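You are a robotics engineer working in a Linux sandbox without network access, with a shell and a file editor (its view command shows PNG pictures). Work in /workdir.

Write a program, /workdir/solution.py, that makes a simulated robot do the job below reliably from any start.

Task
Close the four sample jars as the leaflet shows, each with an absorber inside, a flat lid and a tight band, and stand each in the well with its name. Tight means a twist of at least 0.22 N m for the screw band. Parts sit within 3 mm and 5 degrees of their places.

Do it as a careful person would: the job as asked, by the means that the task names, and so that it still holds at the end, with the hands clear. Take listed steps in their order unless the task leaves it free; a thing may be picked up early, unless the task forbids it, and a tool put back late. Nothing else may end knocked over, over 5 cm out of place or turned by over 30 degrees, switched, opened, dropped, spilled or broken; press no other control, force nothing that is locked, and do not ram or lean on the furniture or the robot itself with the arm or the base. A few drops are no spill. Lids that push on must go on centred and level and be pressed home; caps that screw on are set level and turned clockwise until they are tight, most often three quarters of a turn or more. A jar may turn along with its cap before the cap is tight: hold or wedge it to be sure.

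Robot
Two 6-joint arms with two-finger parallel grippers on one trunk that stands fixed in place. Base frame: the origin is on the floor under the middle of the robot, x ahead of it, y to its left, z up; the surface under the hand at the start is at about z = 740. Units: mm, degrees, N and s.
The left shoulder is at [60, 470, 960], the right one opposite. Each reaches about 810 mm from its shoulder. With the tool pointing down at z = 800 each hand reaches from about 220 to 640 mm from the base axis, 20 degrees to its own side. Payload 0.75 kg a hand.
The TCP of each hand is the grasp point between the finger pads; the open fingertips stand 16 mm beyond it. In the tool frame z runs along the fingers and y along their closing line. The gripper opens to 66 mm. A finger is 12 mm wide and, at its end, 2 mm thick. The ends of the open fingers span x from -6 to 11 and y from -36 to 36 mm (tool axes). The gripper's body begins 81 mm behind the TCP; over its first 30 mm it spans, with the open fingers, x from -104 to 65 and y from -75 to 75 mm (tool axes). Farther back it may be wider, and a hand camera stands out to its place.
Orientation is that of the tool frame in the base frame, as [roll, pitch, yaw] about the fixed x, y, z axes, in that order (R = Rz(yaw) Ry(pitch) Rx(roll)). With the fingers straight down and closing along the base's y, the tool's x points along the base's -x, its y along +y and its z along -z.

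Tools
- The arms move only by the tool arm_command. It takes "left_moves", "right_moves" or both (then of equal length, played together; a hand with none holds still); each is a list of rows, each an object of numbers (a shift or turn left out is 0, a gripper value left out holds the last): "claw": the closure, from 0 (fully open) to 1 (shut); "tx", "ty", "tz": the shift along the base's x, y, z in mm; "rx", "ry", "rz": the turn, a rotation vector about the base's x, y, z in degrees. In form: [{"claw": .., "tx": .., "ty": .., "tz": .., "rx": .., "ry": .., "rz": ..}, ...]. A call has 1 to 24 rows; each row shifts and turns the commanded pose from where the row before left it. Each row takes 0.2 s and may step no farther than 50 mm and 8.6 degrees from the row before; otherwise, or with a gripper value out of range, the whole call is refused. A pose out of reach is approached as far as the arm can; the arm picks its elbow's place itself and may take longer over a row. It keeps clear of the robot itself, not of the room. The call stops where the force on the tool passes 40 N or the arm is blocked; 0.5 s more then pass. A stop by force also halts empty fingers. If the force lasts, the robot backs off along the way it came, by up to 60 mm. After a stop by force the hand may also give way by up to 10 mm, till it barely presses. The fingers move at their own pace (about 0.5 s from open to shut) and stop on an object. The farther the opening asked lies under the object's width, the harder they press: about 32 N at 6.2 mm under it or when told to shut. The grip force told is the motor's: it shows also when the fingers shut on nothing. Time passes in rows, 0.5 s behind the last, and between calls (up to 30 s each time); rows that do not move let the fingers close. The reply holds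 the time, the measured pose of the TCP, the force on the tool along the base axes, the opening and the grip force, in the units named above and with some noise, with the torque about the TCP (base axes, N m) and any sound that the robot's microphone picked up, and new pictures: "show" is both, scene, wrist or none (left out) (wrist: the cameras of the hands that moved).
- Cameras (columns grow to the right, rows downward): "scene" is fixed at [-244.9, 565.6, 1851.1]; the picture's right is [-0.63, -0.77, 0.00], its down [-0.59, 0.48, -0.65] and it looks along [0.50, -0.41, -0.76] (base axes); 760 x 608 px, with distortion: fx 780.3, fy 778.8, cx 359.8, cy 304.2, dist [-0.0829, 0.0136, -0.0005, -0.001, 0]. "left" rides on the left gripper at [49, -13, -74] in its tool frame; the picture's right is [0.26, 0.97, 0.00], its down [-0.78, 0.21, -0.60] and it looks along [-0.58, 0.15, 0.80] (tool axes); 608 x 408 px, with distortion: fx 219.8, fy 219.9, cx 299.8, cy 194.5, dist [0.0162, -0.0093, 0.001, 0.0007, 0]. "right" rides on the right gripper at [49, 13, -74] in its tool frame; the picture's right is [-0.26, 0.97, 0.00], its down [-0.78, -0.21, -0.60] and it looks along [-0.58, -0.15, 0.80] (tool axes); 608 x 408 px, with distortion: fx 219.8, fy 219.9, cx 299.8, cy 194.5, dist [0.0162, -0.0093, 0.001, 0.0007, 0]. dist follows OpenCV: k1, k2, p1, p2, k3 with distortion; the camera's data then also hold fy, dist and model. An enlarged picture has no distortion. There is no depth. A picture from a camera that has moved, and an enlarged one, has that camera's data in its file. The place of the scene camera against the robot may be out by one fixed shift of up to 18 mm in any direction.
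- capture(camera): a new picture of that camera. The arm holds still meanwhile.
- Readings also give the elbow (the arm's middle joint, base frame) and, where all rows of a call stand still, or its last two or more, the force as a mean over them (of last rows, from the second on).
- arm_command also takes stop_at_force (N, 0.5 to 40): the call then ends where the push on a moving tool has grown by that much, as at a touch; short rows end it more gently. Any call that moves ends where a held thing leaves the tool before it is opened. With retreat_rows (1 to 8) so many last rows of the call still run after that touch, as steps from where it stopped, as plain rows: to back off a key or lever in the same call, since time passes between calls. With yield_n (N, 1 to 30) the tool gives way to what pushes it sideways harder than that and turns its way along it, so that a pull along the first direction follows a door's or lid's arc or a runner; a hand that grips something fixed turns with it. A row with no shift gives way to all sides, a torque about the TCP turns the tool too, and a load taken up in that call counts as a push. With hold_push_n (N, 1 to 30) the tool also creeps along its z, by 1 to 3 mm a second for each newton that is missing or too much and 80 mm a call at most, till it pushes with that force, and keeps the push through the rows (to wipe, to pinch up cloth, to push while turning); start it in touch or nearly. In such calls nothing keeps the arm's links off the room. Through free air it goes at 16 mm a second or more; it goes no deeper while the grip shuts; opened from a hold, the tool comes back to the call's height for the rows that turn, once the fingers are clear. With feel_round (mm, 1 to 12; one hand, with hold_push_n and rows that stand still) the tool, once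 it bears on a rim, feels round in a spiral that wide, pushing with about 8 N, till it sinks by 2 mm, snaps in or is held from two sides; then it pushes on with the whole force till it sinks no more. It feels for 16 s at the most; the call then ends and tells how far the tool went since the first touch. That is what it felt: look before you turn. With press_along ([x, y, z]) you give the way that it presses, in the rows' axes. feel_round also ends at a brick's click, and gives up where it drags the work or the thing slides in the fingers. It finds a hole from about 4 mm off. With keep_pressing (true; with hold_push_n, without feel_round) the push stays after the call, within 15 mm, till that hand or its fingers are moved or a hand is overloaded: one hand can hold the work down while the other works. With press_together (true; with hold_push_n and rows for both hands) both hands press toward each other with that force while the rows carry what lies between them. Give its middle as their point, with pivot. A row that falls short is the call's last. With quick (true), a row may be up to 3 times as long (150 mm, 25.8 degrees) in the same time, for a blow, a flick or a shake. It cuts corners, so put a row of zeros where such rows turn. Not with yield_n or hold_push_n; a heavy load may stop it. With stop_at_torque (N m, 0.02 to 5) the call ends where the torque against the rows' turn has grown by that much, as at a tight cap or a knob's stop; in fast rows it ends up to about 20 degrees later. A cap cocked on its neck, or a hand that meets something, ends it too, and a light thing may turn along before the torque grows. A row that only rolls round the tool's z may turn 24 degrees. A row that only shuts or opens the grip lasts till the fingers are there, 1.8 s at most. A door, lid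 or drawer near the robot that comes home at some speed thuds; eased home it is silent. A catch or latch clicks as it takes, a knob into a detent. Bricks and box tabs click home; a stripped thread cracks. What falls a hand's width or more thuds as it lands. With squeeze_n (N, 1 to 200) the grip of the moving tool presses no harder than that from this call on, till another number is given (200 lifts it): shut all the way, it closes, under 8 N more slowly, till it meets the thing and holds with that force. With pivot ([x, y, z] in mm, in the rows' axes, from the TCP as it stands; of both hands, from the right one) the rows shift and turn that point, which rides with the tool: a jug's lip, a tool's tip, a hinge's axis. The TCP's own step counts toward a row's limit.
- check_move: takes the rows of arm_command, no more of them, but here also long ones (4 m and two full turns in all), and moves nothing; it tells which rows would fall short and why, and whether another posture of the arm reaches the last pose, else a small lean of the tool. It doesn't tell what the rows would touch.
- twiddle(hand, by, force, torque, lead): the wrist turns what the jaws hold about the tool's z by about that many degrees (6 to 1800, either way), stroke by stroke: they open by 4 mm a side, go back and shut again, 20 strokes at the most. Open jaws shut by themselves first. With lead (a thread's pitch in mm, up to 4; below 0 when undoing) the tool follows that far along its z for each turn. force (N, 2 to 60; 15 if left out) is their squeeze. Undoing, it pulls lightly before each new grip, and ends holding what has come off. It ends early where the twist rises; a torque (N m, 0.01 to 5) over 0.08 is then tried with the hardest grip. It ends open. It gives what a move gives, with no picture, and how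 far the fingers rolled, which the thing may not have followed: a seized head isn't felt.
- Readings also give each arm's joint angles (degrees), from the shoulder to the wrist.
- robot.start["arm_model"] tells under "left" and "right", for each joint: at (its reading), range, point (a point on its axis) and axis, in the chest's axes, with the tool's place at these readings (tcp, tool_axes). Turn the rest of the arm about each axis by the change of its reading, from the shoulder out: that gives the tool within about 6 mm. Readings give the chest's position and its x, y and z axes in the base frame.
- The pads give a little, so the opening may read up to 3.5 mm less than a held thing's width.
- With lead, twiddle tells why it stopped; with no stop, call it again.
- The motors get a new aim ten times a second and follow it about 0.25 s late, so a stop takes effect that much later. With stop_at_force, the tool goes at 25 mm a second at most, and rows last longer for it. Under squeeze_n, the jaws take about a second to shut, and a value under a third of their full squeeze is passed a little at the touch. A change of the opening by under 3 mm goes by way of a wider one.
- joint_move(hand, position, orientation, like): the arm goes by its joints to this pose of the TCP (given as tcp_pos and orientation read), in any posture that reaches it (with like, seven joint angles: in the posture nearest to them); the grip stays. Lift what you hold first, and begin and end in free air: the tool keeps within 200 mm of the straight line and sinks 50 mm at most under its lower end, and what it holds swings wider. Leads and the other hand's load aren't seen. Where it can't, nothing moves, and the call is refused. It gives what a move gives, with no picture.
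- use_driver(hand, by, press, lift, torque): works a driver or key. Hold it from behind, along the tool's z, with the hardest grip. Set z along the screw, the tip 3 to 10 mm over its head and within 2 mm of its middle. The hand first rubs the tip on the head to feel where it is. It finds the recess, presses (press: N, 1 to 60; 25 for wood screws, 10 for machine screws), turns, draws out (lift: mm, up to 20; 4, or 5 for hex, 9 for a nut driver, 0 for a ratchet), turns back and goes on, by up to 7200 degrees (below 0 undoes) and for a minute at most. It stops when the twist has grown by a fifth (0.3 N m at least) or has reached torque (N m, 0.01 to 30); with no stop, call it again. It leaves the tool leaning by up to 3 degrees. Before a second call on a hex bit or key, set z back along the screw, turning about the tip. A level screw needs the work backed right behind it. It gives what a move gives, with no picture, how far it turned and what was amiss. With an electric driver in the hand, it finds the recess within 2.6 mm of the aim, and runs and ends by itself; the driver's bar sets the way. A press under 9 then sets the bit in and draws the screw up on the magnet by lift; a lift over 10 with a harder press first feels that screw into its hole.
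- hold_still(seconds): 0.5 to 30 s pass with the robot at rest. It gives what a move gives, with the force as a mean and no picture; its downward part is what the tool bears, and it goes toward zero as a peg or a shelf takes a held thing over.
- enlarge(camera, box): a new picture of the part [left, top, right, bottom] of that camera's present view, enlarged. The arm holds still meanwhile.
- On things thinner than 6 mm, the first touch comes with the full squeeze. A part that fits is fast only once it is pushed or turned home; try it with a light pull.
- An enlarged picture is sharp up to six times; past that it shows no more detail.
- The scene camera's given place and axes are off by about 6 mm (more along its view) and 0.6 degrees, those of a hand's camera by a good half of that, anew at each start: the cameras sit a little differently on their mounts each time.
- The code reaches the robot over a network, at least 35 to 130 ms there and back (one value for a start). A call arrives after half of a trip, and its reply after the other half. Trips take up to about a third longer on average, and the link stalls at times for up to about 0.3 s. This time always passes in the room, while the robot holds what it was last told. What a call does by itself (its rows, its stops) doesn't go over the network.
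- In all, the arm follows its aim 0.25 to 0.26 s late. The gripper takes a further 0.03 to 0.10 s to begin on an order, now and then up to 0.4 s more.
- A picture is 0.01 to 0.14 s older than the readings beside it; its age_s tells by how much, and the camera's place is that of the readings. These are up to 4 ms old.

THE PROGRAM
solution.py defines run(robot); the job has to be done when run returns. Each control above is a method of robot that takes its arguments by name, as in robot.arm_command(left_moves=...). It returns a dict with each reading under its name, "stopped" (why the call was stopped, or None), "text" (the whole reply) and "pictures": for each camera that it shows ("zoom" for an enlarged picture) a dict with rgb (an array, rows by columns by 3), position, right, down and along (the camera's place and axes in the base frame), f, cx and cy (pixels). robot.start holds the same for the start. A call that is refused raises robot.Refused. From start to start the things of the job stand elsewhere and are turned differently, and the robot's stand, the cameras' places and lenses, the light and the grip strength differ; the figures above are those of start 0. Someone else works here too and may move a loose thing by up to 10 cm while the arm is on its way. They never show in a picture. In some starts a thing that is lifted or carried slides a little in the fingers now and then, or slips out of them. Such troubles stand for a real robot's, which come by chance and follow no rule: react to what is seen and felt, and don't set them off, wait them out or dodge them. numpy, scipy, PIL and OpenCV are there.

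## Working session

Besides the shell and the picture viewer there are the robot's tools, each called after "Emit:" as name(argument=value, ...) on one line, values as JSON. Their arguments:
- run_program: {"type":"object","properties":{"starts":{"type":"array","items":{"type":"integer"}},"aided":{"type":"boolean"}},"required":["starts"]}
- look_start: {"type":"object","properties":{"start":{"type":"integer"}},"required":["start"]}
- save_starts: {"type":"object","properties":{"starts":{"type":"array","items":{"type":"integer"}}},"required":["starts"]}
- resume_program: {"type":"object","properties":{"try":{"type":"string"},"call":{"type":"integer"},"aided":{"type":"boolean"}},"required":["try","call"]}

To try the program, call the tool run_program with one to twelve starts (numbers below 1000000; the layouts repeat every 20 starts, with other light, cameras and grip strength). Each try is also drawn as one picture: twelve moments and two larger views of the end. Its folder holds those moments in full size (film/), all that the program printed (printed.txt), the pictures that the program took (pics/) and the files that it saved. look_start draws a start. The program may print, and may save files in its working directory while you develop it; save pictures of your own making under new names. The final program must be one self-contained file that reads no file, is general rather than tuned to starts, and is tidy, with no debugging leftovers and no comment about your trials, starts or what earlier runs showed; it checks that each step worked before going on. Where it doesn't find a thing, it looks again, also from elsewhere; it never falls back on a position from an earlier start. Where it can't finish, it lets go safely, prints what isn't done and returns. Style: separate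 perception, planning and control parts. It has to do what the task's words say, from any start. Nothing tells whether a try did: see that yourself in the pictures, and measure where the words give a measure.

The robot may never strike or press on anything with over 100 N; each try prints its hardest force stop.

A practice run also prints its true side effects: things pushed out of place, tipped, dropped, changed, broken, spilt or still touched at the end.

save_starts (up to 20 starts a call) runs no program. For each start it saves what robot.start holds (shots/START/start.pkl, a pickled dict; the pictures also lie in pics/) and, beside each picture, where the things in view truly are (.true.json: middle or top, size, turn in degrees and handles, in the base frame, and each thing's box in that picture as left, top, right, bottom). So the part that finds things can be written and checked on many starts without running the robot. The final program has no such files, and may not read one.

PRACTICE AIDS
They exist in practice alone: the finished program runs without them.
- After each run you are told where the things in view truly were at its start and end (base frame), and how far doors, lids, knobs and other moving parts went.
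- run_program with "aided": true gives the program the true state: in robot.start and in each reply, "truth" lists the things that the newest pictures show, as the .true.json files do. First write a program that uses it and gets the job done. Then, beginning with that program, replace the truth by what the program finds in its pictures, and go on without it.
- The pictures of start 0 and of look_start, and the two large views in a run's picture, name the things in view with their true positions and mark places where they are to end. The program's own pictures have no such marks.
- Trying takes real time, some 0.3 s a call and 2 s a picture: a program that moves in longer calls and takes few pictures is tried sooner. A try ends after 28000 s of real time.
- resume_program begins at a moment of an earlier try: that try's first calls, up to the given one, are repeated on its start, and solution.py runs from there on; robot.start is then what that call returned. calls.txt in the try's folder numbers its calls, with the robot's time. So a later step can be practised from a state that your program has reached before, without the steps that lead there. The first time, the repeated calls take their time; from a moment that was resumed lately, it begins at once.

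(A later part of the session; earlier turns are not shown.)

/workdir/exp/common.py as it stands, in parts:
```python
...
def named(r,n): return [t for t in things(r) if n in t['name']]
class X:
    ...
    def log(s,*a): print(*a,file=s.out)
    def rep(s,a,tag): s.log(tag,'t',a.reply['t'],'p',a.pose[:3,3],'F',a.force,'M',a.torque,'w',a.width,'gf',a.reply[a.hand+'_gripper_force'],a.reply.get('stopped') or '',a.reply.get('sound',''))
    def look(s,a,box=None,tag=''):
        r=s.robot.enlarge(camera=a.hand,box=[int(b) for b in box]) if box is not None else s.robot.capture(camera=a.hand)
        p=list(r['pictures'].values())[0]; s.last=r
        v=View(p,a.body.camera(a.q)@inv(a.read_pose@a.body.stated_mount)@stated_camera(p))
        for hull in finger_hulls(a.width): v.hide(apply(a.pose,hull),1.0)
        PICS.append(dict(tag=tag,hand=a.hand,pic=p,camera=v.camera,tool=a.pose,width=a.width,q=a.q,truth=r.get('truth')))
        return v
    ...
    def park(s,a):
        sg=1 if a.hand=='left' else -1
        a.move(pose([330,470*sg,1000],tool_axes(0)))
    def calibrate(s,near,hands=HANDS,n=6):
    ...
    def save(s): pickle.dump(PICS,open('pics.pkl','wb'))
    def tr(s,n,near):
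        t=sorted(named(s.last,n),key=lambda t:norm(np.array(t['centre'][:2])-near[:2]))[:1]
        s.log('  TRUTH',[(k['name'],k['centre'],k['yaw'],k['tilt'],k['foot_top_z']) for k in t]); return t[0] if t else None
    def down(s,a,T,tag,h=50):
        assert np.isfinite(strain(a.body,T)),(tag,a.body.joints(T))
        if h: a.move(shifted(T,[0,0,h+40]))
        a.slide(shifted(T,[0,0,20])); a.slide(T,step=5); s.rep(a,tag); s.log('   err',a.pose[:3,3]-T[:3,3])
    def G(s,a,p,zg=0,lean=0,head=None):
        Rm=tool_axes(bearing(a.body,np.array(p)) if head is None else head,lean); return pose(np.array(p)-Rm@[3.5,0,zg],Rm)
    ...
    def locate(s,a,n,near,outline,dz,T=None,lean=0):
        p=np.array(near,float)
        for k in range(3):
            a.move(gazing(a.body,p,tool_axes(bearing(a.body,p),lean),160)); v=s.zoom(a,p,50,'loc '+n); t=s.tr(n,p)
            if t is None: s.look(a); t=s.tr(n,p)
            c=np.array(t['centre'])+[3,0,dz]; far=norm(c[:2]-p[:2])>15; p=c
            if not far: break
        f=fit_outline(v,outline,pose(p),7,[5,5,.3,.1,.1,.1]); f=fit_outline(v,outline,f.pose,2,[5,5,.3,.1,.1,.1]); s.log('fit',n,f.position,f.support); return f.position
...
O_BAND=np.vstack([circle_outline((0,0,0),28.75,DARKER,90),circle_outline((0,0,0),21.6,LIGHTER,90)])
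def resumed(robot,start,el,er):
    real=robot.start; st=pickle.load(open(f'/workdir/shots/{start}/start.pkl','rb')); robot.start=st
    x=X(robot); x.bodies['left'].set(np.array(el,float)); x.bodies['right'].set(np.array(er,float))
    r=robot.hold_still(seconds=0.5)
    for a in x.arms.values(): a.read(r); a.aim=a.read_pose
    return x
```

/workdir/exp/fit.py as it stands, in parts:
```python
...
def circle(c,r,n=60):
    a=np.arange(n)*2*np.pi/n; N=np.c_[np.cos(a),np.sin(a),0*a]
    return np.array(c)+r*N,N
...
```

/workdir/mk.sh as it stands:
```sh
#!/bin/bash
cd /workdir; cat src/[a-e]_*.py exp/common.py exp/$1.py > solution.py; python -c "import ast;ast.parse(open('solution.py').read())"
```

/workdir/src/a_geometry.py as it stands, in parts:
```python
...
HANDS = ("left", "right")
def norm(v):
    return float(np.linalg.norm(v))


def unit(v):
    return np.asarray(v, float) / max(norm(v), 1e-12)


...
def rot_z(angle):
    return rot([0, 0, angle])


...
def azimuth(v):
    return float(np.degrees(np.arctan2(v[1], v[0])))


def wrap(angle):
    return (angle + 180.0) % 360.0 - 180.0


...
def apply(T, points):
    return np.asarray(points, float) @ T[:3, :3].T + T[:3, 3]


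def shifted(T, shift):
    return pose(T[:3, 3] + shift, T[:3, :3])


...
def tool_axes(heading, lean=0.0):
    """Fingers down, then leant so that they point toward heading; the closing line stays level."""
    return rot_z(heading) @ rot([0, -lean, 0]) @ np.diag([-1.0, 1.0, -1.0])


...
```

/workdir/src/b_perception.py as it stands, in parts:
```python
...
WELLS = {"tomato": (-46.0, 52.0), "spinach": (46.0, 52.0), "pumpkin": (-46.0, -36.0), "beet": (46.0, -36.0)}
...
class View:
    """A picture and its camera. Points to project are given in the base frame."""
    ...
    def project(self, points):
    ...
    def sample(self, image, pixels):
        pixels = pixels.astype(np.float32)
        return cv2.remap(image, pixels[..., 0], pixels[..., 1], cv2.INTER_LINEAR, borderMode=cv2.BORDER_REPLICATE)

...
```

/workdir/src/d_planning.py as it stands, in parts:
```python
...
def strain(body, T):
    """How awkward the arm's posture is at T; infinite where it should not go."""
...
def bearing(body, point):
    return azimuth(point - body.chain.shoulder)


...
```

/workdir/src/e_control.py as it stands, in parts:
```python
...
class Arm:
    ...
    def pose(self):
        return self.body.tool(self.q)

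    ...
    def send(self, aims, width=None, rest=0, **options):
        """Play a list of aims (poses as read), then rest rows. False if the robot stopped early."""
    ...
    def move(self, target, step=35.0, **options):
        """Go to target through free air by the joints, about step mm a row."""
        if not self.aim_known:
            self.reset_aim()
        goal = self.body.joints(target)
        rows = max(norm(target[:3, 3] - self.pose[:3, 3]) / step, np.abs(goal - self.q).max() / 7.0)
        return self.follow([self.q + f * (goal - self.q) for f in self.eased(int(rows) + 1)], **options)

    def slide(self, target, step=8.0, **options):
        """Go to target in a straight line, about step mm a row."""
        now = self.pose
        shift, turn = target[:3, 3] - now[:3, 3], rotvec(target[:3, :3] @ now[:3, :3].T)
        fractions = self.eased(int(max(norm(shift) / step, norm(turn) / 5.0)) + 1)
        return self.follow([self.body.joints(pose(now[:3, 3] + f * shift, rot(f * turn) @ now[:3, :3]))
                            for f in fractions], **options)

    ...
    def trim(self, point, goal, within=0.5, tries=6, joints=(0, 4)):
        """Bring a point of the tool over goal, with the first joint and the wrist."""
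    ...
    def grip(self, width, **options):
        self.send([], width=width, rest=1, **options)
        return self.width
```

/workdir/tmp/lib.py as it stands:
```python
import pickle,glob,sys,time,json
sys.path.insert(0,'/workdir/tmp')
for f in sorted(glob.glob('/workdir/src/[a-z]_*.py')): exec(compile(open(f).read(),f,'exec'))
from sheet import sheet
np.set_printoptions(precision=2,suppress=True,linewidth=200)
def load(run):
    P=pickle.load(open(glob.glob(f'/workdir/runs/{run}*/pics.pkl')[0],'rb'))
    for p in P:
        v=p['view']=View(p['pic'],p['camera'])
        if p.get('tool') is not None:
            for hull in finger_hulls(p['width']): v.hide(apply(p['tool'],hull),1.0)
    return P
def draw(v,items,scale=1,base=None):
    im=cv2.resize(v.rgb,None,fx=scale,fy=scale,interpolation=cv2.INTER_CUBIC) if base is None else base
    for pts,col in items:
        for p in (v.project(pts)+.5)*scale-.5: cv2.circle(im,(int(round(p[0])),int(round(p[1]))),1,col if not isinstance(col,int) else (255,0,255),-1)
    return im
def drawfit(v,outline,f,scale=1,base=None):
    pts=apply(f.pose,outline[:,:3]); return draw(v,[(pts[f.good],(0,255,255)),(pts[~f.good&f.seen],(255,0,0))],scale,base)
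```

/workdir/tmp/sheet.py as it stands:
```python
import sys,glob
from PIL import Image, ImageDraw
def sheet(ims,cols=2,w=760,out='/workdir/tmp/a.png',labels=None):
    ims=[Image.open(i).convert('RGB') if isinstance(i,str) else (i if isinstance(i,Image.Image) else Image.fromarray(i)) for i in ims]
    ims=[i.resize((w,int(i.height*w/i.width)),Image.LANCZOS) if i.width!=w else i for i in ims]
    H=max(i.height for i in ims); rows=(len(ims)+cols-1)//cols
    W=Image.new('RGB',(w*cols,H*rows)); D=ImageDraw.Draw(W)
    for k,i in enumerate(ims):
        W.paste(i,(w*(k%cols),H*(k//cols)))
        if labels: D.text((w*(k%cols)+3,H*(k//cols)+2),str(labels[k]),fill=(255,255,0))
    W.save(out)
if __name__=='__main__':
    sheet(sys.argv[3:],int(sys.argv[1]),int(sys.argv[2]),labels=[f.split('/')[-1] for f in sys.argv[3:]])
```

```bash
cd /workdir; cat runs/022_start1/o.txt | cut -c1-250 | sed "s/^> arm_command.*}/>/"
```

```text
  TRUTH [('screw band', [346.0, 55.0, 809.0], -145.0, 0, [802.0, 816.0])]
fit band [351.64  55.99 816.04] 0.8333333333333334
[ 55.74  39.92  77.03  -1.76  63.77 116.37]
0.308822390311045
at t 198.7 p [353.14  57.11 817.82] F [ 3.2 -4.6  5.3] M [0.28 0.32 0.01] w 66.0 gf 0.1  
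[ 0.65 -0.69  0.79]
grip t 200.1 p [353.04  57.11 817.22] F [ 4.3 -5.3  7.5] M [0.35 0.23 0.  ] w 57.3 gf 26.5  
     [([347.0, 55.0, 809.0], -146.0, 0, 816.0), ([347.0, 55.0, 779.0], -153.0, 0, 808.0), ([411.0, 80.0, 753.0], 70.0, 0, 766.0)] q6 116.6
> | left joints allow a turn about the tool's z of: [290.0, -50.0]
arm_command t 201.8 p [354.32  55.16 816.26] F [ 1.2 -1.1 19. ] M [0.51 0.34 0.03] w 56.8 gf 26.9  
     [([348.0, 53.0, 809.0], -146.0, 0, 816.0), ([348.0, 54.0, 779.0], -154.0, 0, 808.0), ([411.0, 80.0, 753.0], 70.0, 0, 766.0)] q6 116.6
> | left joints allow a turn about the tool's z of: [240.0, -100.0]
arm_command t 203.6 p [354.44  54.56 813.66] F [-10.8  15.1  16.6] M [0.04 0.19 0.12] w 57.5 gf 26.6  
     [([348.0, 54.0, 809.0], 165.0, 0, 815.0), ([348.0, 54.0, 779.0], -154.0, 0, 808.0), ([411.0, 80.0, 753.0], 70.0, 0, 766.0)] q6 69.0
> | left joints allow a turn about the tool's z of: [190.0, -150.0]
arm_command t 205.4 p [355.38  53.08 809.56] F [-1.   2.1 17.9] M [0.39 0.36 0.15] w 57.1 gf 26.6  
     [([348.0, 54.0, 808.0], 117.0, 0, 815.0), ([348.0, 54.0, 779.0], -154.0, 0, 808.0), ([411.0, 80.0, 753.0], 70.0, 0, 766.0)] q6 21.2
> | left joints allow a turn about the tool's z of: [140.0, -200.0]
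arm_command t 207.7 p [354.52  51.09 807.87] F [ 4.5 -5.7 21. ] M [0.43 0.39 0.19] w 55.7 gf 26.8  
     [([348.0, 54.0, 808.0], 68.0, 0, 815.0), ([348.0, 54.0, 779.0], -170.0, 0, 808.0), ([411.0, 80.0, 753.0], 70.0, 0, 766.0)] q6 -26.2
> | left joints allow a turn about the tool's z of: [100.0, -250.0]
arm_command t 209.5 p [351.22  50.45 806.18] F [-0.2 -2.7 17.8] M [0.11 0.28 0.44] w 55.8 gf 26.5  
     [([348.0, 54.0, 807.0], 19.0, 0, 814.0), ([348.0, 54.0, 779.0], 170.0, 0, 808.0), ([411.0, 80.0, 753.0], 70.0, 0, 766.0)] q6 -72.7
> | left joints allow a turn about the tool's z of: [50.0, -290.0]
arm_command t 211.3 p [348.77  53.6  801.66] F [-4.7  3.2 16.6] M [-0.14 -0.18  0.42] w 55.2 gf 25.4  
     [([348.0, 54.0, 807.0], -24.0, 0, 814.0), ([348.0, 54.0, 779.0], 131.0, 0, 808.0), ([411.0, 80.0, 753.0], 70.0, 0, 766.0)] q6 -121.2
open t 212.3 p [349.27  54.95 791.81] F [ 2.2 -2.8  5.6] M [0.3  0.27 0.06] w 65.9 gf 0.1  
     [([348.0, 54.0, 807.0], -25.0, 0, 814.0), ([348.0, 54.0, 779.0], 130.0, 0, 808.0), ([411.0, 80.0, 753.0], 70.0, 0, 766.0)] q6 -122.3
  TRUTH [('screw band', [347.0, 56.0, 807.0], -22.0, 0, [801.0, 814.0])]
fit band [352.26  57.29 814.25] 0.8444444444444444
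[ 55.59  39.96  77.34  -1.76  63.42 116.36]
0.12391095696443126
at t 228.6 p [353.33  58.42 815.81] F [ 1.3 -2.9  4.8] M [0.28 0.24 0.03] w 65.9 gf 0.1  
[ 0.24 -0.69  0.56]
grip t 230.1 p [353.53  58.42 815.61] F [ 2.7 -4.4  8.6] M [0.38 0.18 0.03] w 57.8 gf 27.2  
     [([347.0, 56.0, 807.0], -22.0, 0, 814.0), ([347.0, 56.0, 779.0], 133.0, 0, 808.0), ([411.0, 81.0, 753.0], 70.0, 0, 766.0)] q6 116.4
> | left joints allow a turn about the tool's z of: [290.0, -60.0]
arm_command t 231.7 p [353.72  56.86 813.56] F [ 0.6 -3.3 17. ] M [0.44 0.33 0.01] w 57.8 gf 27.2  
     [([348.0, 55.0, 807.0], -22.0, 0, 814.0), ([348.0, 55.0, 779.0], 133.0, 0, 808.0), ([411.0, 81.0, 753.0], 70.0, 0, 766.0)] q6 116.3
> | left joints allow a turn about the tool's z of: [240.0, -100.0]
arm_command t 234.0 p [354.56  56.06 807.06] F [-1.3  0.1 14.7] M [0.79 0.34 0.04] w 55.8 gf 26.9  
     [([348.0, 55.0, 807.0], -63.0, 0, 814.0), ([348.0, 55.0, 779.0], 133.0, 0, 808.0), ([411.0, 81.0, 753.0], 70.0, 0, 766.0)] q6 68.4
> | left joints allow a turn about the tool's z of: [190.0, -150.0]
arm_command t 235.8 p [355.2   55.07 805.18] F [-6.1  7.2 17.6] M [0.26 0.18 0.35] w 55.3 gf 25.7  
     [([348.0, 55.0, 807.0], -108.0, 0, 814.0), ([348.0, 55.0, 779.0], 93.0, 0, 808.0), ([411.0, 81.0, 753.0], 70.0, 0, 766.0)] q6 21.8
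> | left joints allow a turn about the tool's z of: [140.0, -200.0]
arm_command t 237.6 p [353.94  53.15 803.51] F [-3.7  3.6 17.6] M [0.28 0.61 0.38] w 55.3 gf 25.1  
     [([348.0, 55.0, 807.0], -155.0, 0, 814.0), ([348.0, 55.0, 779.0], 49.0, 0, 808.0), ([411.0, 81.0, 753.0], 70.0, 0, 766.0)] q6 -26.1
> | left joints allow a turn about the tool's z of: [100.0, -250.0]
arm_command t 239.4 p [350.46  51.21 801.12] F [ 1.1 -4.4 22.6] M [0.27 0.6  0.59] w 54.0 gf 22.9  
     [([347.0, 55.0, 807.0], 158.0, 0, 814.0), ([347.0, 55.0, 779.0], 12.0, 0, 808.0), ([411.0, 81.0, 753.0], 70.0, 0, 766.0)] q6 -73.0
> | left joints allow a turn about the tool's z of: [50.0, -290.0]
arm_command t 241.2 p [349.08  54.99 801.18] F [-4.5  0.1 19.2] M [-0.19  0.13  0.6 ] w 54.0 gf 22.3  
     [([348.0, 55.0, 807.0], 110.0, 0, 814.0), ([348.0, 55.0, 779.0], -36.0, 0, 808.0), ([411.0, 81.0, 753.0], 70.0, 0, 766.0)] q6 -120.9
open t 242.2 p [350.37  56.84 791.63] F [ 2.  -4.6  5.1] M [0.27 0.28 0.12] w 66.1 gf 0.1  
     [([347.0, 56.0, 807.0], 108.0, 0, 814.0), ([347.0, 56.0, 779.0], -38.0, 0, 808.0), ([411.0, 81.0, 753.0], 70.0, 0, 766.0)] q6 -123.3
  TRUTH [('screw band', [347.0, 58.0, 807.0], 112.0, 0, [800.0, 814.0])]
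fit band [351.92  58.45 813.46] 0.8444444444444444
[ 55.55  39.82  77.76  -1.76  63.13 116.36]
0.23779233381726747
at t 262.0 p [353.24  59.4  814.73] F [ 3.7 -3.5  5.3] M [0.29 0.22 0.03] w 66.1 gf 0.0  
[ 0.48 -0.87  0.27]
grip t 263.5 p [353.23  59.51 814.42] F [ 4.3 -5.8  9.6] M [0.39 0.33 0.01] w 57.8 gf 27.3  
     [([347.0, 57.0, 807.0], 112.0, 0, 814.0), ([347.0, 57.0, 779.0], -34.0, 0, 808.0), ([411.0, 81.0, 753.0], 69.0, 0, 766.0)] q6 116.2
> | left joints allow a turn about the tool's z of: [290.0, -50.0]
arm_command t 265.1 p [353.62  57.55 812.66] F [ 0.  -1.7 16.9] M [ 0.46  0.32 -0.01] w 57.8 gf 26.6  
     [([347.0, 56.0, 807.0], 112.0, 0, 814.0), ([347.0, 56.0, 779.0], -33.0, 0, 808.0), ([411.0, 81.0, 753.0], 69.0, 0, 766.0)] q6 116.1
> | left joints allow a turn about the tool's z of: [240.0, -100.0]
arm_command t 266.9 p [354.34  57.26 807.86] F [-10.3  15.1  13.5] M [-0.16  0.07  0.1 ] w 57.7 gf 26.6  
     [([347.0, 56.0, 806.0], 68.0, 0, 813.0), ([347.0, 56.0, 779.0], -33.0, 0, 808.0), ([411.0, 81.0, 753.0], 69.0, 0, 766.0)] q6 69.0
> | left joints allow a turn about the tool's z of: [190.0, -150.0]
arm_command t 268.7 p [354.17  55.87 806.16] F [-7.5  9.7 18.3] M [0.3  0.26 0.07] w 56.1 gf 23.0  
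     [([347.0, 56.0, 806.0], 20.0, 0, 813.0), ([347.0, 56.0, 779.0], -33.0, 0, 808.0), ([411.0, 81.0, 753.0], 69.0, 0, 766.0)] q6 20.9
> | left joints allow a turn about the tool's z of: [140.0, -200.0]
arm_command t 270.5 p [353.48  54.85 805.37] F [-1.   0.8 19.5] M [0.35 0.45 0.13] w 56.3 gf 23.1  
     [([347.0, 56.0, 805.0], -28.0, 0, 812.0), ([347.0, 56.0, 779.0], -33.0, 0, 808.0), ([411.0, 81.0, 753.0], 69.0, 0, 766.0)] q6 -26.6
> | left joints allow a turn about the tool's z of: [100.0, -250.0]
arm_command t 272.8 p [352.19  54.95 803.57] F [ 2.3 -3.5 21.4] M [0.57 0.42 0.34] w 55.8 gf 26.1  
     [([347.0, 56.0, 805.0], -73.0, 0, 812.0), ([347.0, 56.0, 779.0], -73.0, 0, 808.0), ([411.0, 81.0, 753.0], 69.0, 0, 766.0)] q6 -73.8
> | left joints allow a turn about the tool's z of: [50.0, -290.0]
arm_command t 274.6 p [351.37  56.05 802.05] F [ 0.3 -2.4 16. ] M [0.18 0.19 0.41] w 55.0 gf 25.8  
     [([348.0, 56.0, 805.0], -119.0, 0, 812.0), ([348.0, 56.0, 779.0], -120.0, 0, 808.0), ([411.0, 81.0, 753.0], 69.0, 0, 766.0)] q6 -121.4
open t 275.6 p [350.04  58.02 792.32] F [-0.3  0.   4.7] M [0.13 0.12 0.1 ] w 65.9 gf 0.1  
     [([348.0, 56.0, 805.0], -119.0, 0, 812.0), ([348.0, 56.0, 779.0], -120.0, 0, 808.0), ([411.0, 81.0, 753.0], 69.0, 0, 766.0)] q6 -123.3
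```

```bash
cd /workdir; cat > exp/e18.py <<'E'
def run(robot):
    x=resumed(robot,1,[-1.1,-0.14,0.09,1.8,-0.68,3.36,-3.57,-1.54,2.64,-0.21,-0.07,-0.01],[-0.65,-0.28,-0.18,1.87,-0.79,2.1,0.14,2.71,-0.47,-0.18,-0.28,0])
    try: go(x,robot)
    finally: x.save()
def go(x,robot):
    L,R=x.arms['left'],x.arms['right']; G,down,tr=x.G,x.down,x.tr
    x.park(R); w=np.array([352.2,55.5,816])
    def st(tag):
        x.look(L,tag='tw'); t=[sorted(named(x.last,n),key=lambda t:norm(np.array(t['centre'][:2])-w[:2]))[:1] for n in('band','spinach')]
        x.log(tag,L.pose[:3,3].round(1),'F',L.force,'Mz',L.torque[2],'w',L.width,[(*k[0]['centre'][:2],k[0]['yaw'],k[0]['tilt'],k[0]['foot_top_z'][1]) if k else None for k in t],L.reply['stopped'] or '')
    for stroke,(dz,n) in enumerate([(3,5),(6,4),(12,5),(12,5)]):
        p=x.locate(L,'band',w,O_BAND,7)
        Rm=tool_axes(bearing(L.body,p))@rot_z(-90); T=pose(p+[0,0,-9+16],Rm)
        L.move(shifted(T,[0,0,50])); L.slide(shifted(T,[0,0,18])); x.log(L.trim(np.zeros(3),T[:3,3],0.5)); L.slide(T,step=4,learn=False); x.log('err',L.pose[:3,3]-T[:3,3])
        L.grip(0,squeeze_n=200); st('grip')
        L.send([shifted(L.aim,[0,0,-dz*k/3]) for k in(1,2,3)],rest=1); st(f'press {dz}')
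        L.send([],rest=10); st('wait')
        for k in range(n):
            step=8 if stroke<2 else 4
            L.send([L.aim@pose(R=rot_z(step*j)) for j in range(1,6)]); st(f'turn {step*5}')
        L.send([shifted(L.aim,[0,0,dz+4])],rest=1); st('eased')
        L.grip(66); st('open')
        L.send([shifted(L.aim,[0,0,15]),shifted(L.aim,[0,0,40])]); L.aim_known=False
    x.park(L)
E
./mk.sh e18
```

```text
(no output)
```

Emit:
resume_program(try="020_start1", call=92, aided=true)

```text
start 1: the program ran to its end; ended at 313 s after 123 calls; force stops 0; side effects: none; picture: runs/023_start1/film.png
truly, at the start (base frame, mm): jar holder middle [411.0, 80.0, 753.0], turned 70.0 degrees; tomato jar middle [601.0, 176.0, 769.0], turned 54.0 degrees; small absorber sachet middle [592.0, 474.0, 760.0], turned -86.0 degrees; flat lid middle [514.0, -170.0, 766.0], turned -88.0 degrees; spinach jar middle [422.0, 321.0, 784.0], turned -116.0 degrees; small absorber sachet middle [596.0, 418.0, 760.0], turned -86.0 degrees; flat lid middle [603.0, -166.0, 766.0], turned -88.0 degrees; small absorber sachet middle [600.0, 362.0, 760.0], turned -86.0 degrees; flat lid middle [606.0, -255.0, 766.0], turned -88.0 degrees; beet jar middle [474.0, 520.0, 778.0], turned 27.0 degrees; small absorber sachet middle [604.0, 306.0, 760.0], turned -86.0 degrees; flat lid middle [610.0, -344.0, 766.0], turned -88.0 degrees; screw band middle [536.0, -300.0, 762.0], turned 95.0 degrees; screw band middle [595.0, -425.0, 747.0], turned 131.0 degrees; screw band middle [389.0, -173.0, 762.0], turned -165.0 degrees; screw band middle [309.0, -337.0, 747.0], turned 83.0 degrees
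truly, at the end (base frame, mm): jar holder middle [411.0, 81.0, 753.0], turned 70.0 degrees; tomato jar middle [601.0, 176.0, 769.0], turned 54.0 degrees; small absorber sachet middle [592.0, 474.0, 760.0], turned -86.0 degrees; flat lid middle [347.0, 57.0, 807.0], turned 108.0 degrees; spinach jar middle [346.0, 57.0, 779.0], turned 16.0 degrees; small absorber sachet middle [596.0, 418.0, 760.0], turned -86.0 degrees; flat lid middle [603.0, -166.0, 766.0], turned -88.0 degrees; pumpkin jar middle [315.0, 340.0, 769.0], turned -98.0 degrees; small absorber sachet middle [600.0, 362.0, 760.0], turned -86.0 degrees; flat lid middle [606.0, -255.0, 766.0], turned -88.0 degrees; beet jar middle [474.0, 520.0, 778.0], turned 27.0 degrees; flat lid middle [610.0, -344.0, 766.0], turned -88.0 degrees; screw band middle [536.0, -300.0, 762.0], turned 95.0 degrees; screw band middle [595.0, -425.0, 747.0], turned 131.0 degrees; screw band middle [346.0, 57.0, 805.0], turned 16.0 degrees; screw band middle [309.0, -337.0, 747.0], turned 83.0 degrees
```

```bash
cd /workdir; cat runs/023_start1/o.txt | cut -c1-200 | sed "s/\.0,/,/g; s/\.0)/)/g"
```

```text
  TRUTH [('screw band', [346, 55, 809.0], -145, 0, [802, 816.0])]
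fit band [351.56  55.79 816.24] 0.8333333333333334
0.09634119655760381
err [ 0.95 -0.21  0.77]
grip [352.4  55.7 823.5] F [ 4.9 -6.1  9.1] Mz 0.0 w 58.1 [(347, 55, -146, 0, 816), (347, 55, -153, 0, 808)] 
press 3 [352.4  55.6 823.5] F [-0.2  2.3 11.8] Mz -0.01 w 58.1 [(347, 55, -146, 0, 816), (347, 55, -153, 0, 808)] 
wait [352.5  55.4 823.5] F [-0.5  1.  10.7] Mz 0.0 w 58.1 [(347, 55, -146, 0, 816), (347, 55, -153, 0, 808)] 
turn 40 [353.   54.8 823.1] F [ 1.8 -1.6 10. ] Mz 0.09 w 58.1 [(347, 54, 175, 0, 816), (347, 54, -154, 0, 808)] 
turn 40 [352.8  54.5 822.8] F [-0.8  1.7  8.4] Mz 0.05 w 58.1 [(347, 54, 135, 0, 815), (347, 54, -154, 0, 808)] 
turn 40 [352.4  54.4 822.3] F [ 4.6 -6.2  9.1] Mz 0.04 w 58.1 [(347, 54, 95, 0, 815), (347, 54, -155, 0, 808)] 
turn 40 [351.8  53.8 821.5] F [ 6.  -8.2  9.4] Mz 0.1 w 58.1 [(346, 53, 55, 0, 814), (346, 53, -160, 0, 808)] 
turn 40 [351.8  54.  821.1] F [ 4.7 -6.1  7.5] Mz 0.12 w 58.1 [(346, 53, 14, 0, 814), (346, 53, -163, 0, 808)] 
eased [351.   55.2 821.5] F [-4.6  6.4 -1.1] Mz 0.06 w 58.1 [(346, 55, 14, 0, 814), (346, 55, -163, 0, 808)] 
open [349.9  56.2 821.6] F [-3.9  5.3  1.1] Mz 0.01 w 66.2 [(346, 55, 14, 0, 814), (346, 55, -163, 0, 808)] 
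  TRUTH [('screw band', [346, 56, 807.0], 13, 0, [800, 814.0])]
fit band [351.25  56.37 813.88] 0.8277777777777777
0.34171979898629457
err [1.13 1.12 0.51]
grip [352.5  57.2 821.2] F [ 4.  -5.5  8.5] Mz 0.02 w 57.8 [(346, 56, 13, 0, 814), (346, 56, -164, 0, 808)] 
press 6 [353.   56.3 820.9] F [ 0.3 -1.  13.4] Mz -0.01 w 57.8 [(346, 55, 13, 0, 814), (346, 55, -164, 0, 808)] 
wait [353.3  55.9 820.7] F [ 0.8 -0.6 13.6] Mz -0.01 w 57.8 [(347, 55, 13, 0, 814), (347, 55, -164, 0, 808)] 
turn 40 [353.8  55.1 820.5] F [ 1.2 -1.6 12. ] Mz 0.08 w 57.8 [(347, 55, -26, 0, 814), (347, 55, -165, 0, 808)] 
turn 40 [353.3  54.1 820. ] F [ 2.7 -5.4 10.8] Mz 0.07 w 57.8 [(347, 54, -67, 1, 813), (347, 55, -166, 0, 808)] 
turn 40 [352.4  54.1 819.5] F [-4.2  4.6  8.4] Mz 0.15 w 57.8 [(347, 55, -106, 1, 813), (347, 55, -166, 1, 809)] 
turn 40 [352.   54.4 819. ] F [ 0.4 -1.6 10.9] Mz 0.14 w 57.8 [(347, 55, -146, 1, 813), (347, 55, -167, 0, 808)] 
eased [351.3  56.4 818.9] F [-5.1  5.1  0.6] Mz 0.06 w 57.8 [(346, 57, -147, 0, 812), (346, 57, -168, 0, 808)] 
open [351.3  57.5 819.1] F [-5.   6.4  0.9] Mz 0.01 w 65.9 [(346, 57, -147, 0, 812), (346, 57, -168, 0, 808)] 
  TRUTH [('screw band', [346, 56, 805.0], -146, 0, [799, 812.0])]
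fit band [350.8   57.38 812.13] 0.8055555555555556
0.1101191552795533
err [ 0.3  -0.19  0.17]
grip [351.3  57.1 819. ] F [ 2.4 -4.2  8.6] Mz 0.01 w 58.1 [(345, 57, -146, 0, 812), (345, 56, -167, 0, 808)] 
press 12 [352.3  55.5 817.5] F [ 0.9 -3.2 17.3] Mz 0.04 w 58.1 [(347, 55, -146, 0, 812), (347, 55, -167, 0, 808)] 
wait [352.5  55.3 817.1] F [-0.6 -1.5 15.9] Mz 0.0 w 58.1 [(347, 55, -146, 0, 812), (347, 55, -167, 0, 808)] 
turn 20 [352.6  55.2 816.7] F [-2.4  1.3 16.2] Mz 0.27 w 58.1 [(347, 55, -165, 0, 812), (347, 55, -168, 0, 808)] 
turn 20 [353.   56.3 815.8] F [-1.1  1.3 15.1] Mz 0.22 w 57.9 [(347, 56, 177, 0, 812), (347, 56, 174, 0, 808)] 
turn 20 [352.9  56.4 815.4] F [ 3.8 -5.9 15.7] Mz 0.26 w 57.9 [(347, 56, 157, 0, 812), (347, 56, 155, 0, 808)] 
turn 20 [352.8  56.3 815.3] F [-0.8  1.6 14.6] Mz 0.14 w 57.9 [(347, 56, 137, 0, 812), (347, 56, 135, 0, 808)] 
turn 20 [352.8  56.1 815. ] F [-2.5  2.4 13. ] Mz 0.13 w 57.9 [(347, 56, 117, 0, 812), (347, 56, 116, 0, 808)] 
eased [351.1  58.4 815.6] F [-4.5  6.7  0.4] Mz -0.04 w 57.9 [(346, 58, 116, 2, 814), (346, 57, 114, 2, 810)] 
open [351.4  59.8 815.7] F [-2.6  4.4  0.7] Mz -0.01 w 66.0 [(346, 57, 116, 0, 812), (346, 57, 114, 0, 808)] 
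  TRUTH [('screw band', [346, 57, 805.0], 116, 0, [798, 812.0])]
fit band [351.33  57.44 812.27] 0.8166666666666667
0.290676436972396
err [-0.41 -0.25  0.64]
grip [351.   57.2 819.8] F [-7.5  9.6  3.4] Mz 0.0 w 57.0 [(346, 57, 116, 1, 813), (346, 57, 114, 1, 809)] 
press 12 [351.4  56.3 819.1] F [-4.3  4.8 18.7] Mz -0.01 w 57.0 [(346, 56, 116, 0, 812), (346, 56, 114, 0, 808)] 
wait [351.7  55.8 819.1] F [-4.3  4.4 16.8] Mz 0.03 w 57.0 [(347, 56, 116, 0, 812), (347, 56, 114, 0, 808)] 
turn 20 [352.2  55.5 817.9] F [-1.3  1.9 16.5] Mz 0.37 w 57.0 [(347, 55, 98, 0, 812), (347, 55, 97, 0, 808)] 
turn 20 [352.3  55.7 817.8] F [-3.2  2.4 16.1] Mz 0.33 w 57.0 [(347, 55, 78, 0, 812), (347, 55, 77, 0, 808)] 
turn 20 [352.4  56.  817.9] F [-1.5  0.7 16.2] Mz 0.38 w 57.0 [(347, 55, 58, 0, 812), (347, 55, 58, 0, 808)] 
turn 20 [352.7  56.3 817.6] F [-2.3  3.1 18.1] Mz 0.38 w 57.0 [(347, 56, 38, 0, 812), (347, 56, 38, 0, 808)] 
turn 20 [352.8  56.7 817.3] F [-1.5  2.7 17.2] Mz 0.36 w 57.4 [(347, 56, 18, 0, 812), (347, 56, 18, 0, 808)] 
eased [351.2  58.7 817.5] F [-5.9  7.7  0.3] Mz -0.1 w 57.4 [(346, 58, 16, 1, 813), (346, 57, 16, 1, 809)] 
open [351.   60.4 817.7] F [-8.8 11.5  0.8] Mz -0.06 w 65.9 [(346, 57, 16, 0, 812), (346, 57, 16, 0, 808)] 
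```

```bash
cd /workdir; cat > tmp/lay.py <<'E'
from lib import *
def layout(s):
    d={}
    for f in glob.glob(f'/workdir/shots/{s}/pics/*.true.json'):
        t=json.load(open(f)); t=t if isinstance(t,list) else t['things']
        for k in t: d[(k['name'],tuple(k['centre']))]=k
    return list(d.values())
if __name__=='__main__':
  for s in range(20):
    L=layout(s); H=[k for k in L if 'holder' in k['name']][0]; T=pose(H['centre'],rot_z(H['yaw']))
    W=apply(T,[[*w,0] for w in WELLS.values()])
    dl=np.hypot(W[:,0]-60,W[:,1]-470); dr=np.hypot(W[:,0]-60,W[:,1]+470)
    print(s,H['centre'][:2],H['yaw'],dl.round(),dr.round(),[(k['name'][:4],*map(int,k['centre'][:2])) for k in L if ('jar' in k['name'] or 'band' in k['name']) and k is not H and -90<k['centre'][1]<200],len(L))
E
cd tmp; python lay.py; cat ../shots/1/pics/*scene*.true.json | head -30
```

```text
0 [535.0, 75.0] 96.0 [618. 549. 676. 613.] [654. 720. 720. 781.] [('spin', 343, 174), ('scre', 340, 67)] 16
1 [411.0, 80.0] 70.0 [505. 457. 579. 538.] [598. 689. 617. 706.] [('toma', 601, 176)] 16
2 [473.0, 66.0] 91.0 [578. 508. 636. 573.] [608. 684. 666. 735.] [] 16
3 [554.0, 82.0] -13.0 [565. 651. 604. 685.] [767. 809. 687. 734.] [('toma', 341, 83), ('scre', 366, -44)] 16
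4 [548.0, 75.0] -86.0 [638. 697. 570. 636.] [801. 740. 740. 674.] [('scre', 384, 59)] 16
5 [536.0, 60.0] -82.0 [632. 697. 570. 642.] [782. 726. 717. 655.] [('toma', 324, 123), ('scre', 342, -16)] 16
6 [491.0, 45.0] -8.0 [538. 615. 593. 664.] [695. 740. 617. 668.] [] 16
7 [483.0, 78.0] -171.0 [646. 593. 580. 520.] [694. 623. 750. 686.] [('scre', 319, 59)] 16
8 [543.0, 57.0] -93.0 [652. 705. 579. 638.] [784. 716. 730. 656.] [('toma', 339, 82), ('scre', 319, -20)] 16
9 [553.0, 84.0] 0.0 [558. 634. 615. 685.] [753. 811. 684. 748.] [('toma', 377, 4)] 16
10 [546.0, 75.0] -7.0 [560. 641. 609. 684.] [750. 799. 675. 729.] [('pump', 324, 166), ('scre', 345, -11)] 16
11 [422.0, 33.0] 111.0 [598. 508. 623. 538.] [551. 605. 627. 675.] [] 16
12 [420.0, 35.0] 93.0 [575. 497. 623. 552.] [552. 628. 609. 679.] [('toma', 399, 178), ('pump', 240, 58)] 16
13 [548.0, 32.0] -83.0 [659. 725. 597. 669.] [769. 715. 703. 643.] [('beet', 308, 196), ('scre', 354, -47)] 16
14 [497.0, 82.0] -97.0 [605. 653. 529. 584.] [771. 695. 727. 646.] [('pump', 341, 119), ('scre', 329, -18)] 16
15 [531.0, 119.0] 170.0 [652. 574. 615. 530.] [733. 687. 808. 766.] [('toma', 328, 130)] 16
16 [507.0, 38.0] -91.0 [632. 691. 564. 629.] [745. 679. 691. 618.] [] 16
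17 [509.0, 33.0] -87.0 [632. 696. 568. 638.] [744. 682. 684. 616.] [('beet', 323, 129), ('scre', 323, 27)] 16
18 [496.0, 18.0] 8.0 [559. 617. 633. 684.] [657. 723. 596. 669.] [('spin', 314, 148), ('pump', 334, -10)] 16
19 [479.0, 77.0] 178.0 [643. 578. 588. 516.] [677. 620. 745. 694.] [('beet', 324, 146)] 16
{"time_s": 0.0, "things": [{"name": "jar holder", "centre": [411.0, 80.0, 753.0], "size": [180.0, 190.0, 26.0], "yaw": 70.0, "tilt": 0, "foot_top_z": [740.0, 766.0], "box": [317, 268, 444, 373]}, {"name": "tomato jar", "centre": [601.0, 176.0, 769.0], "size": [56.0, 56.0, 58.0], "yaw": 54.0, "tilt": 0, "foot_top_z": [740.0, 798.0], "box": [259, 293, 290, 331]}, {"name": "small absorber sachet", "centre": [592.0, 474.0, 760.0], "size": [26.0, 28.0, 6.0], "yaw": -86.0, "tilt": 90, "foot_top_z": [746.0, 774.0], "box": [179, 425, 191, 441]}, {"name": "flat lid", "centre": [514.0, -170.0, 766.0], "size": [52.0, 52.0, 5.0], "yaw": -88.0, "tilt": 0, "foot_top_z": [764.0, 768.0], "box": [376, 215, 399, 231]}, {"name": "spinach jar", "centre": [422.0, 321.0, 784.0], "size": [56.0, 56.0, 58.0], "yaw": -116.0, "tilt": 0, "foot_top_z": [755.0, 813.0], "box": [298, 378, 332, 422]}, {"name": "small absorber sachet", "centre": [596.0, 418.0, 760.0], "size": [26.0, 28.0, 6.0], "yaw": -86.0, "tilt": 90, "foot_top_z": [746.0, 774.0], "box": [197, 400, 209, 418]}, {"name": "flat lid", "centre": [603.0, -166.0, 766.0], "size": [52.0, 52.0, 5.0], "yaw": -88.0, "tilt": 0, "foot_top_z": [764.0, 768.0], "box": [342, 205, 364, 220]}, {"name": "small absorber sachet", "centre": [600.0, 362.0, 760.0], "size": [26.0, 28.0, 6.0], "yaw": -86.0, "tilt": 90, "foot_top_z": [746.0, 774.0], "box": [214, 375, 225, 393]}, {"name": "flat lid", "centre": [606.0, -255.0, 766.0], "size": [52.0, 52.0, 5.0],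 "yaw": -88.0, "tilt": 0, "foot_top_z": [764.0, 768.0], "box": [358, 184, 379, 198]}, {"name": "beet jar", "centre": [474.0, 520.0, 778.0], "size": [56.0, 56.0, 58.0], "yaw": 27.0, "tilt": 30, "foot_top_z": [734.0, 822.0]}, {"name": "small absorber sachet", "centre": [604.0, 306.0, 760.0], "size": [26.0, 28.0, 6.0], "yaw": -86.0, "tilt": 90, "foot_top_z": [746.0, 774.0], "box": [230, 353, 241, 369]}, {"name": "flat lid", "centre": [610.0, -344.0, 766.0], "size": [52.0, 52.0, 5.0], "yaw": -88.0, "tilt": 0, "foot_top_z": [764.0, 768.0], "box": [372, 165, 393, 178]}, {"name": "screw band", "centre": [536.0, -300.0, 762.0], "size": [59.0, 59.0, 14.0], "yaw": 95.0, "tilt": 0, "foot_top_z": [755.0, 768.0], "box": [391, 181, 414, 201]}, {"name": "screw band", "centre": [595.0, -425.0, 747.0], "size": [59.0, 59.0, 14.0], "yaw": 131.0, "tilt": 0, "foot_top_z": [740.0, 753.0], "box": [390, 154, 412, 170]}, {"name": "screw band", "centre": [389.0, -173.0, 762.0], "size": [59.0, 59.0, 14.0], "yaw": -165.0, "tilt": 0, "foot_top_z": [755.0, 768.0], "box": [425, 231, 451, 253]}, {"name": "screw band", "centre": [309.0, -337.0, 747.0], "size": [59.0, 59.0, 14.0], "yaw": 83.0, "tilt": 0, "foot_top_z": [740.0, 753.0], "box": [481, 205, 507, 225]}]}
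```

```bash
cd /workdir; cat > tmp/maps.py <<'E'
from lib import *
from lay import layout
ims=[]
for s in range(20):
    st=pickle.load(open(f'/workdir/shots/{s}/start.pkl','rb')); v=View(st['pictures']['scene'])
    cell=2.2; xs=np.arange(760,200,-cell); ys=np.arange(380,-280,-cell)
    P=np.stack(np.broadcast_arrays(xs[:,None],ys[None],755.),-1)
    im=v.sample(v.rgb,v.project(P)).copy(); im=np.clip(im*(150/np.percentile(im,70)),0,255).astype(np.uint8)
    px=lambda p:(int((380-p[1])/cell),int((760-p[0])/cell))
    for k in layout(s):
        if 'holder' in k['name']:
            for c,col in((k['centre'],(0,255,255)),((380,65,0),(255,0,255))):
                T=pose(c,rot_z(k['yaw'])); cv2.polylines(im,[np.array([px(p) for p in apply(T,[[90,95,0],[-90,95,0],[-90,-95,0],[90,-95,0]])])],True,col,1)
        elif 'jar' in k['name'] or 'band' in k['name']: cv2.circle(im,px(k['centre']),13,(0,255,0) if 'jar' in k['name'] else (255,255,0),1)
    ims.append(im)
sheet(ims,5,300,labels=list(range(20)))
E
cd tmp; python maps.py
```

```text
(no output)
```

View /workdir/tmp/a.png

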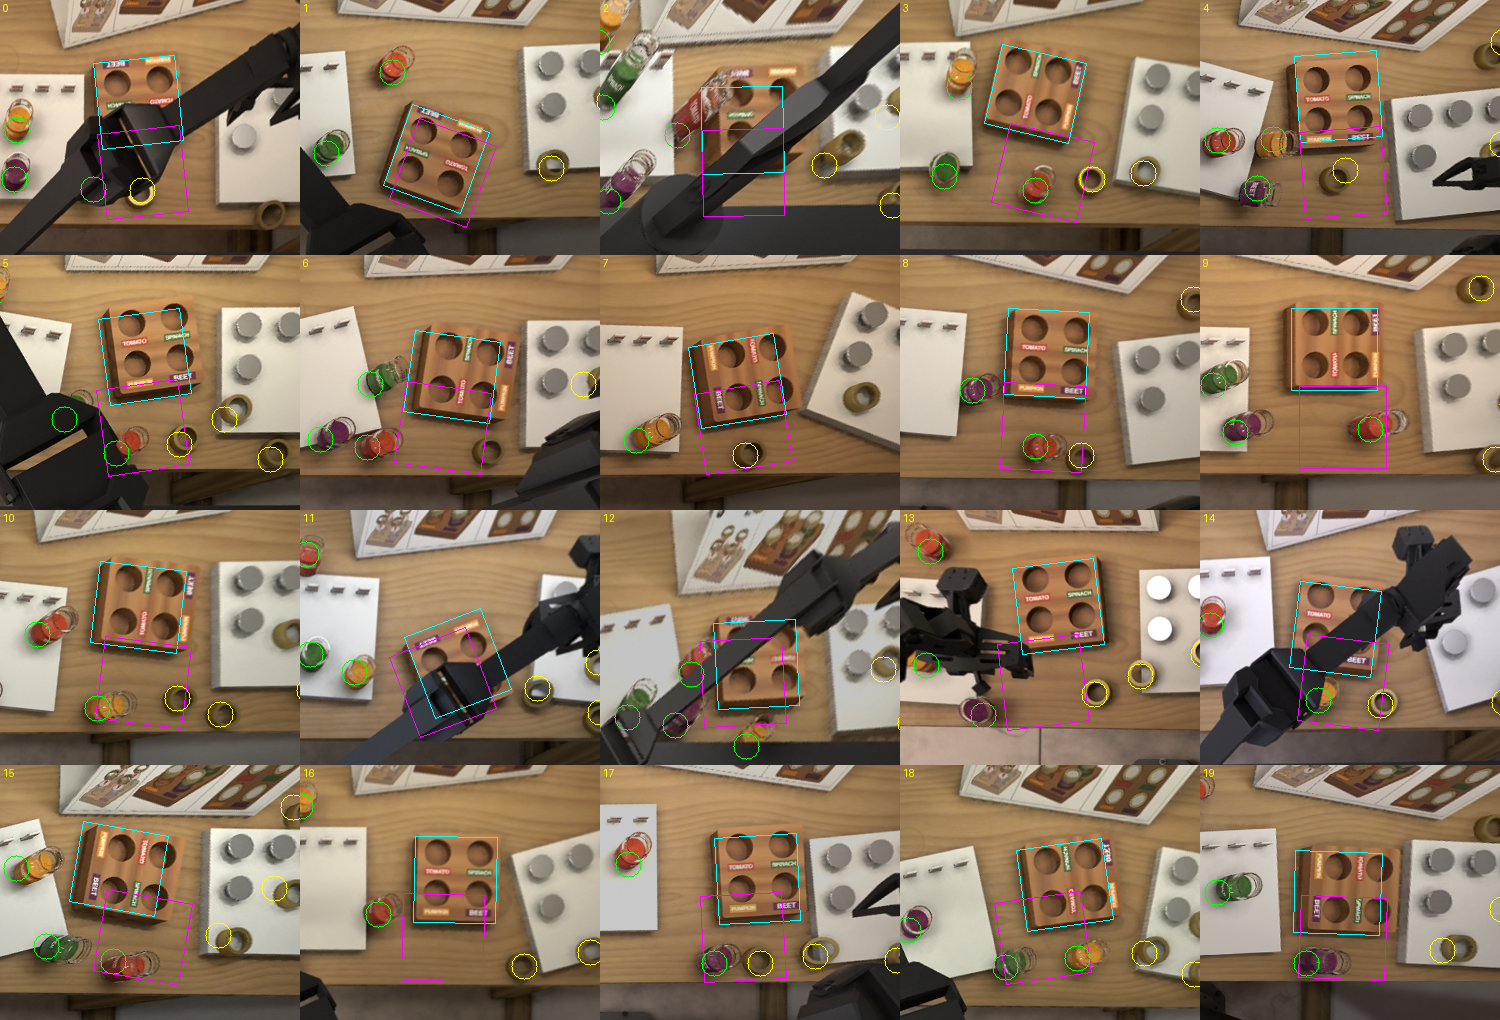

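```bash
cd /workdir; cat > exp/e19.py <<'E'
def run(robot):
    x=X(robot)
    try: go(x,robot)
    finally: x.save()
def go(x,robot):
    H=named(robot.start,'holder')[0]
    Hd=x.calibrate(np.array(H['centre'])); L,R=x.arms['left'],x.arms['right']; G,down,tr=x.G,x.down,x.tr
    pickle.dump(([x.bodies[h].errors for h in HANDS],Hd),open('cal.pkl','wb'))
    # web between the two wells nearest the robot
    W=apply(Hd,[[*w,0] for w in WELLS.values()]); o=np.argsort(W[:,0])[:2]; a,b=W[o]; mid=(a+b)/2; line=unit(a-b)
    head=azimuth(line)+90; head=head if abs(wrap(head))<90 else head+180
    best=min([(strain(L.body,G(L,mid-[0,0,2],9,l,head)),l) for l in(0,10,20,30)]); x.log(mid,head,best)
    T=G(L,mid-[0,0,2],9,best[1],head); L.grip(52); down(L,T,'at web'); x.look(L,tag='web'); L.grip(0); x.rep(L,'grip')
    shift=np.array([395,66,766])-Hd[:3,3]
    for f in(.25,.5,.75,1):
        L.slide(shifted(T,shift*f),step=6,learn=False); x.rep(L,'drag'); x.look(L,tag='drag'); tr('holder',mid)
    L.grip(50); L.slide(shifted(L.pose,[0,0,50]),learn=False); L.grip(66)
    L.move(pose([330,100,1000],tool_axes(-60,0))); x.look(L,tag='after'); tr('holder',mid)
    L.move(pose([330,300,950],tool_axes(-90,20))); x.look(L,tag='after')
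    x.park(L)
E
./mk.sh e19
```

```text
(no output)
```

Emit:
run_program(starts=[16], aided=true)

```text
start 16: the program ran to its end; ended at 112 s after 59 calls; force stops 0; side effects: none; picture: runs/024_start16/film.png
truly, at the start (base frame, mm): jar holder middle [507.0, 38.0, 753.0], turned -91.0 degrees; tomato jar middle [431.0, 208.0, 776.0], turned 158.0 degrees; small absorber sachet middle [586.0, 439.0, 760.0], turned -90.0 degrees; flat lid middle [443.0, -166.0, 766.0], turned -75.0 degrees; spinach jar middle [511.0, 497.0, 777.0], turned -140.0 degrees; small absorber sachet middle [586.0, 383.0, 760.0], turned -90.0 degrees; flat lid middle [529.0, -143.0, 766.0], turned -75.0 degrees; pumpkin jar middle [669.0, 380.0, 769.0], turned -60.0 degrees; small absorber sachet middle [586.0, 327.0, 760.0], turned -90.0 degrees; flat lid middle [553.0, -228.0, 766.0], turned -75.0 degrees; beet jar middle [308.0, 423.0, 769.0], turned -168.0 degrees; small absorber sachet middle [586.0, 271.0, 760.0], turned -90.0 degrees; flat lid middle [577.0, -314.0, 766.0], turned -75.0 degrees; screw band middle [347.0, -258.0, 762.0], turned -86.0 degrees; screw band middle [317.0, -114.0, 747.0], turned -40.0 degrees; screw band middle [320.0, -365.0, 747.0], turned 38.0 degrees
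truly, at the end (base frame, mm): jar holder middle [399.0, 62.0, 753.0], turned -91.0 degrees; tomato jar middle [431.0, 208.0, 776.0], turned 158.0 degrees; small absorber sachet middle [586.0, 439.0, 760.0], turned -90.0 degrees; flat lid middle [443.0, -166.0, 766.0], turned -75.0 degrees; spinach jar middle [511.0, 497.0, 777.0], turned -140.0 degrees; flat lid middle [529.0, -143.0, 766.0], turned -75.0 degrees; pumpkin jar middle [669.0, 380.0, 769.0], turned -60.0 degrees; small absorber sachet middle [586.0, 327.0, 760.0], turned -90.0 degrees; flat lid middle [553.0, -228.0, 766.0], turned -75.0 degrees; beet jar middle [308.0, 423.0, 769.0], turned -168.0 degrees; small absorber sachet middle [586.0, 271.0, 760.0], turned -90.0 degrees; flat lid middle [577.0, -314.0, 766.0], turned -75.0 degrees; screw band middle [347.0, -258.0, 762.0], turned -86.0 degrees; screw band middle [317.0, -114.0, 747.0], turned -40.0 degrees; screw band middle [320.0, -365.0, 747.0], turned 38.0 degrees; screw band middle [444.0, -432.0, 747.0], turned -133.0 degrees
```

```bash
cd /workdir; tail -16 runs/024_start16/o.txt | cut -c1-200
```

```text
right [  64.   19.  118. -100.   29.   21.] [506.25  47.17 766.28] 384 0.73 [0.6 0.5 1.2 0.9 1.3 0.9 0.9 0.7 0.8 0.7 0.5 1. ] [508.16  45.63 -90.86] 0.3 
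left [-0.79  0.41 -0.15 -0.02  0.7   0.44  3.42  1.45 -0.26  0.02 -0.57 -0.01]
right [ 0.38 -0.01 -0.34  0.87 -1.26 -0.28  0.02 -0.   -0.03  0.   -0.41 -0.  ]
[472.16  46.17 766.  ] -0.8612531263356118 (np.float64(0.16692655652858973), 10)
at web t 87.0 p [474.47  45.14 773.34] F [ 4.7 -5.7  4.2] M [0.25 0.26 0.06] w 52.0 gf 0.1  
   err [ 0.42 -1.01 -0.14]
grip t 88.0 p [474.16  45.43 772.84] F [-11.8  11.5   2.8] M [-0.42 -0.36 -0.23] w 33.6 gf 32.5  
drag t 90.2 p [449.11  52.21 773.29] F [ 19.4 -19.7  -8.1] M [0.17 0.12 0.06] w 33.6 gf 32.9  
  TRUTH [('jar holder', [482.0, 46.0, 753.0], -91.0, 0, [740.0, 766.0])]
drag t 92.6 p [420.28  58.35 773.55] F [ 16.5 -17.9  -7.3] M [0.26 0.21 0.06] w 33.6 gf 33.0  
  TRUTH [('jar holder', [454.0, 53.0, 753.0], -91.0, 0, [740.0, 766.0])]
drag t 95.0 p [392.87  62.72 773.91] F [ 14.5 -15.8  -7.4] M [0.23 0.22 0.09] w 33.6 gf 32.9  
  TRUTH [('jar holder', [426.0, 58.0, 753.0], -91.0, 0, [740.0, 766.0])]
drag t 97.5 p [365.74  67.38 773.93] F [ 11.2 -13.1  -7. ] M [-0.01 -0.25 -0.03] w 33.6 gf 33.1  
  TRUTH [('jar holder', [399.0, 62.0, 753.0], -91.0, 0, [740.0, 766.0])]
  TRUTH [('jar holder', [399.0, 62.0, 753.0], -91.0, 0, [740.0, 766.0])]
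```

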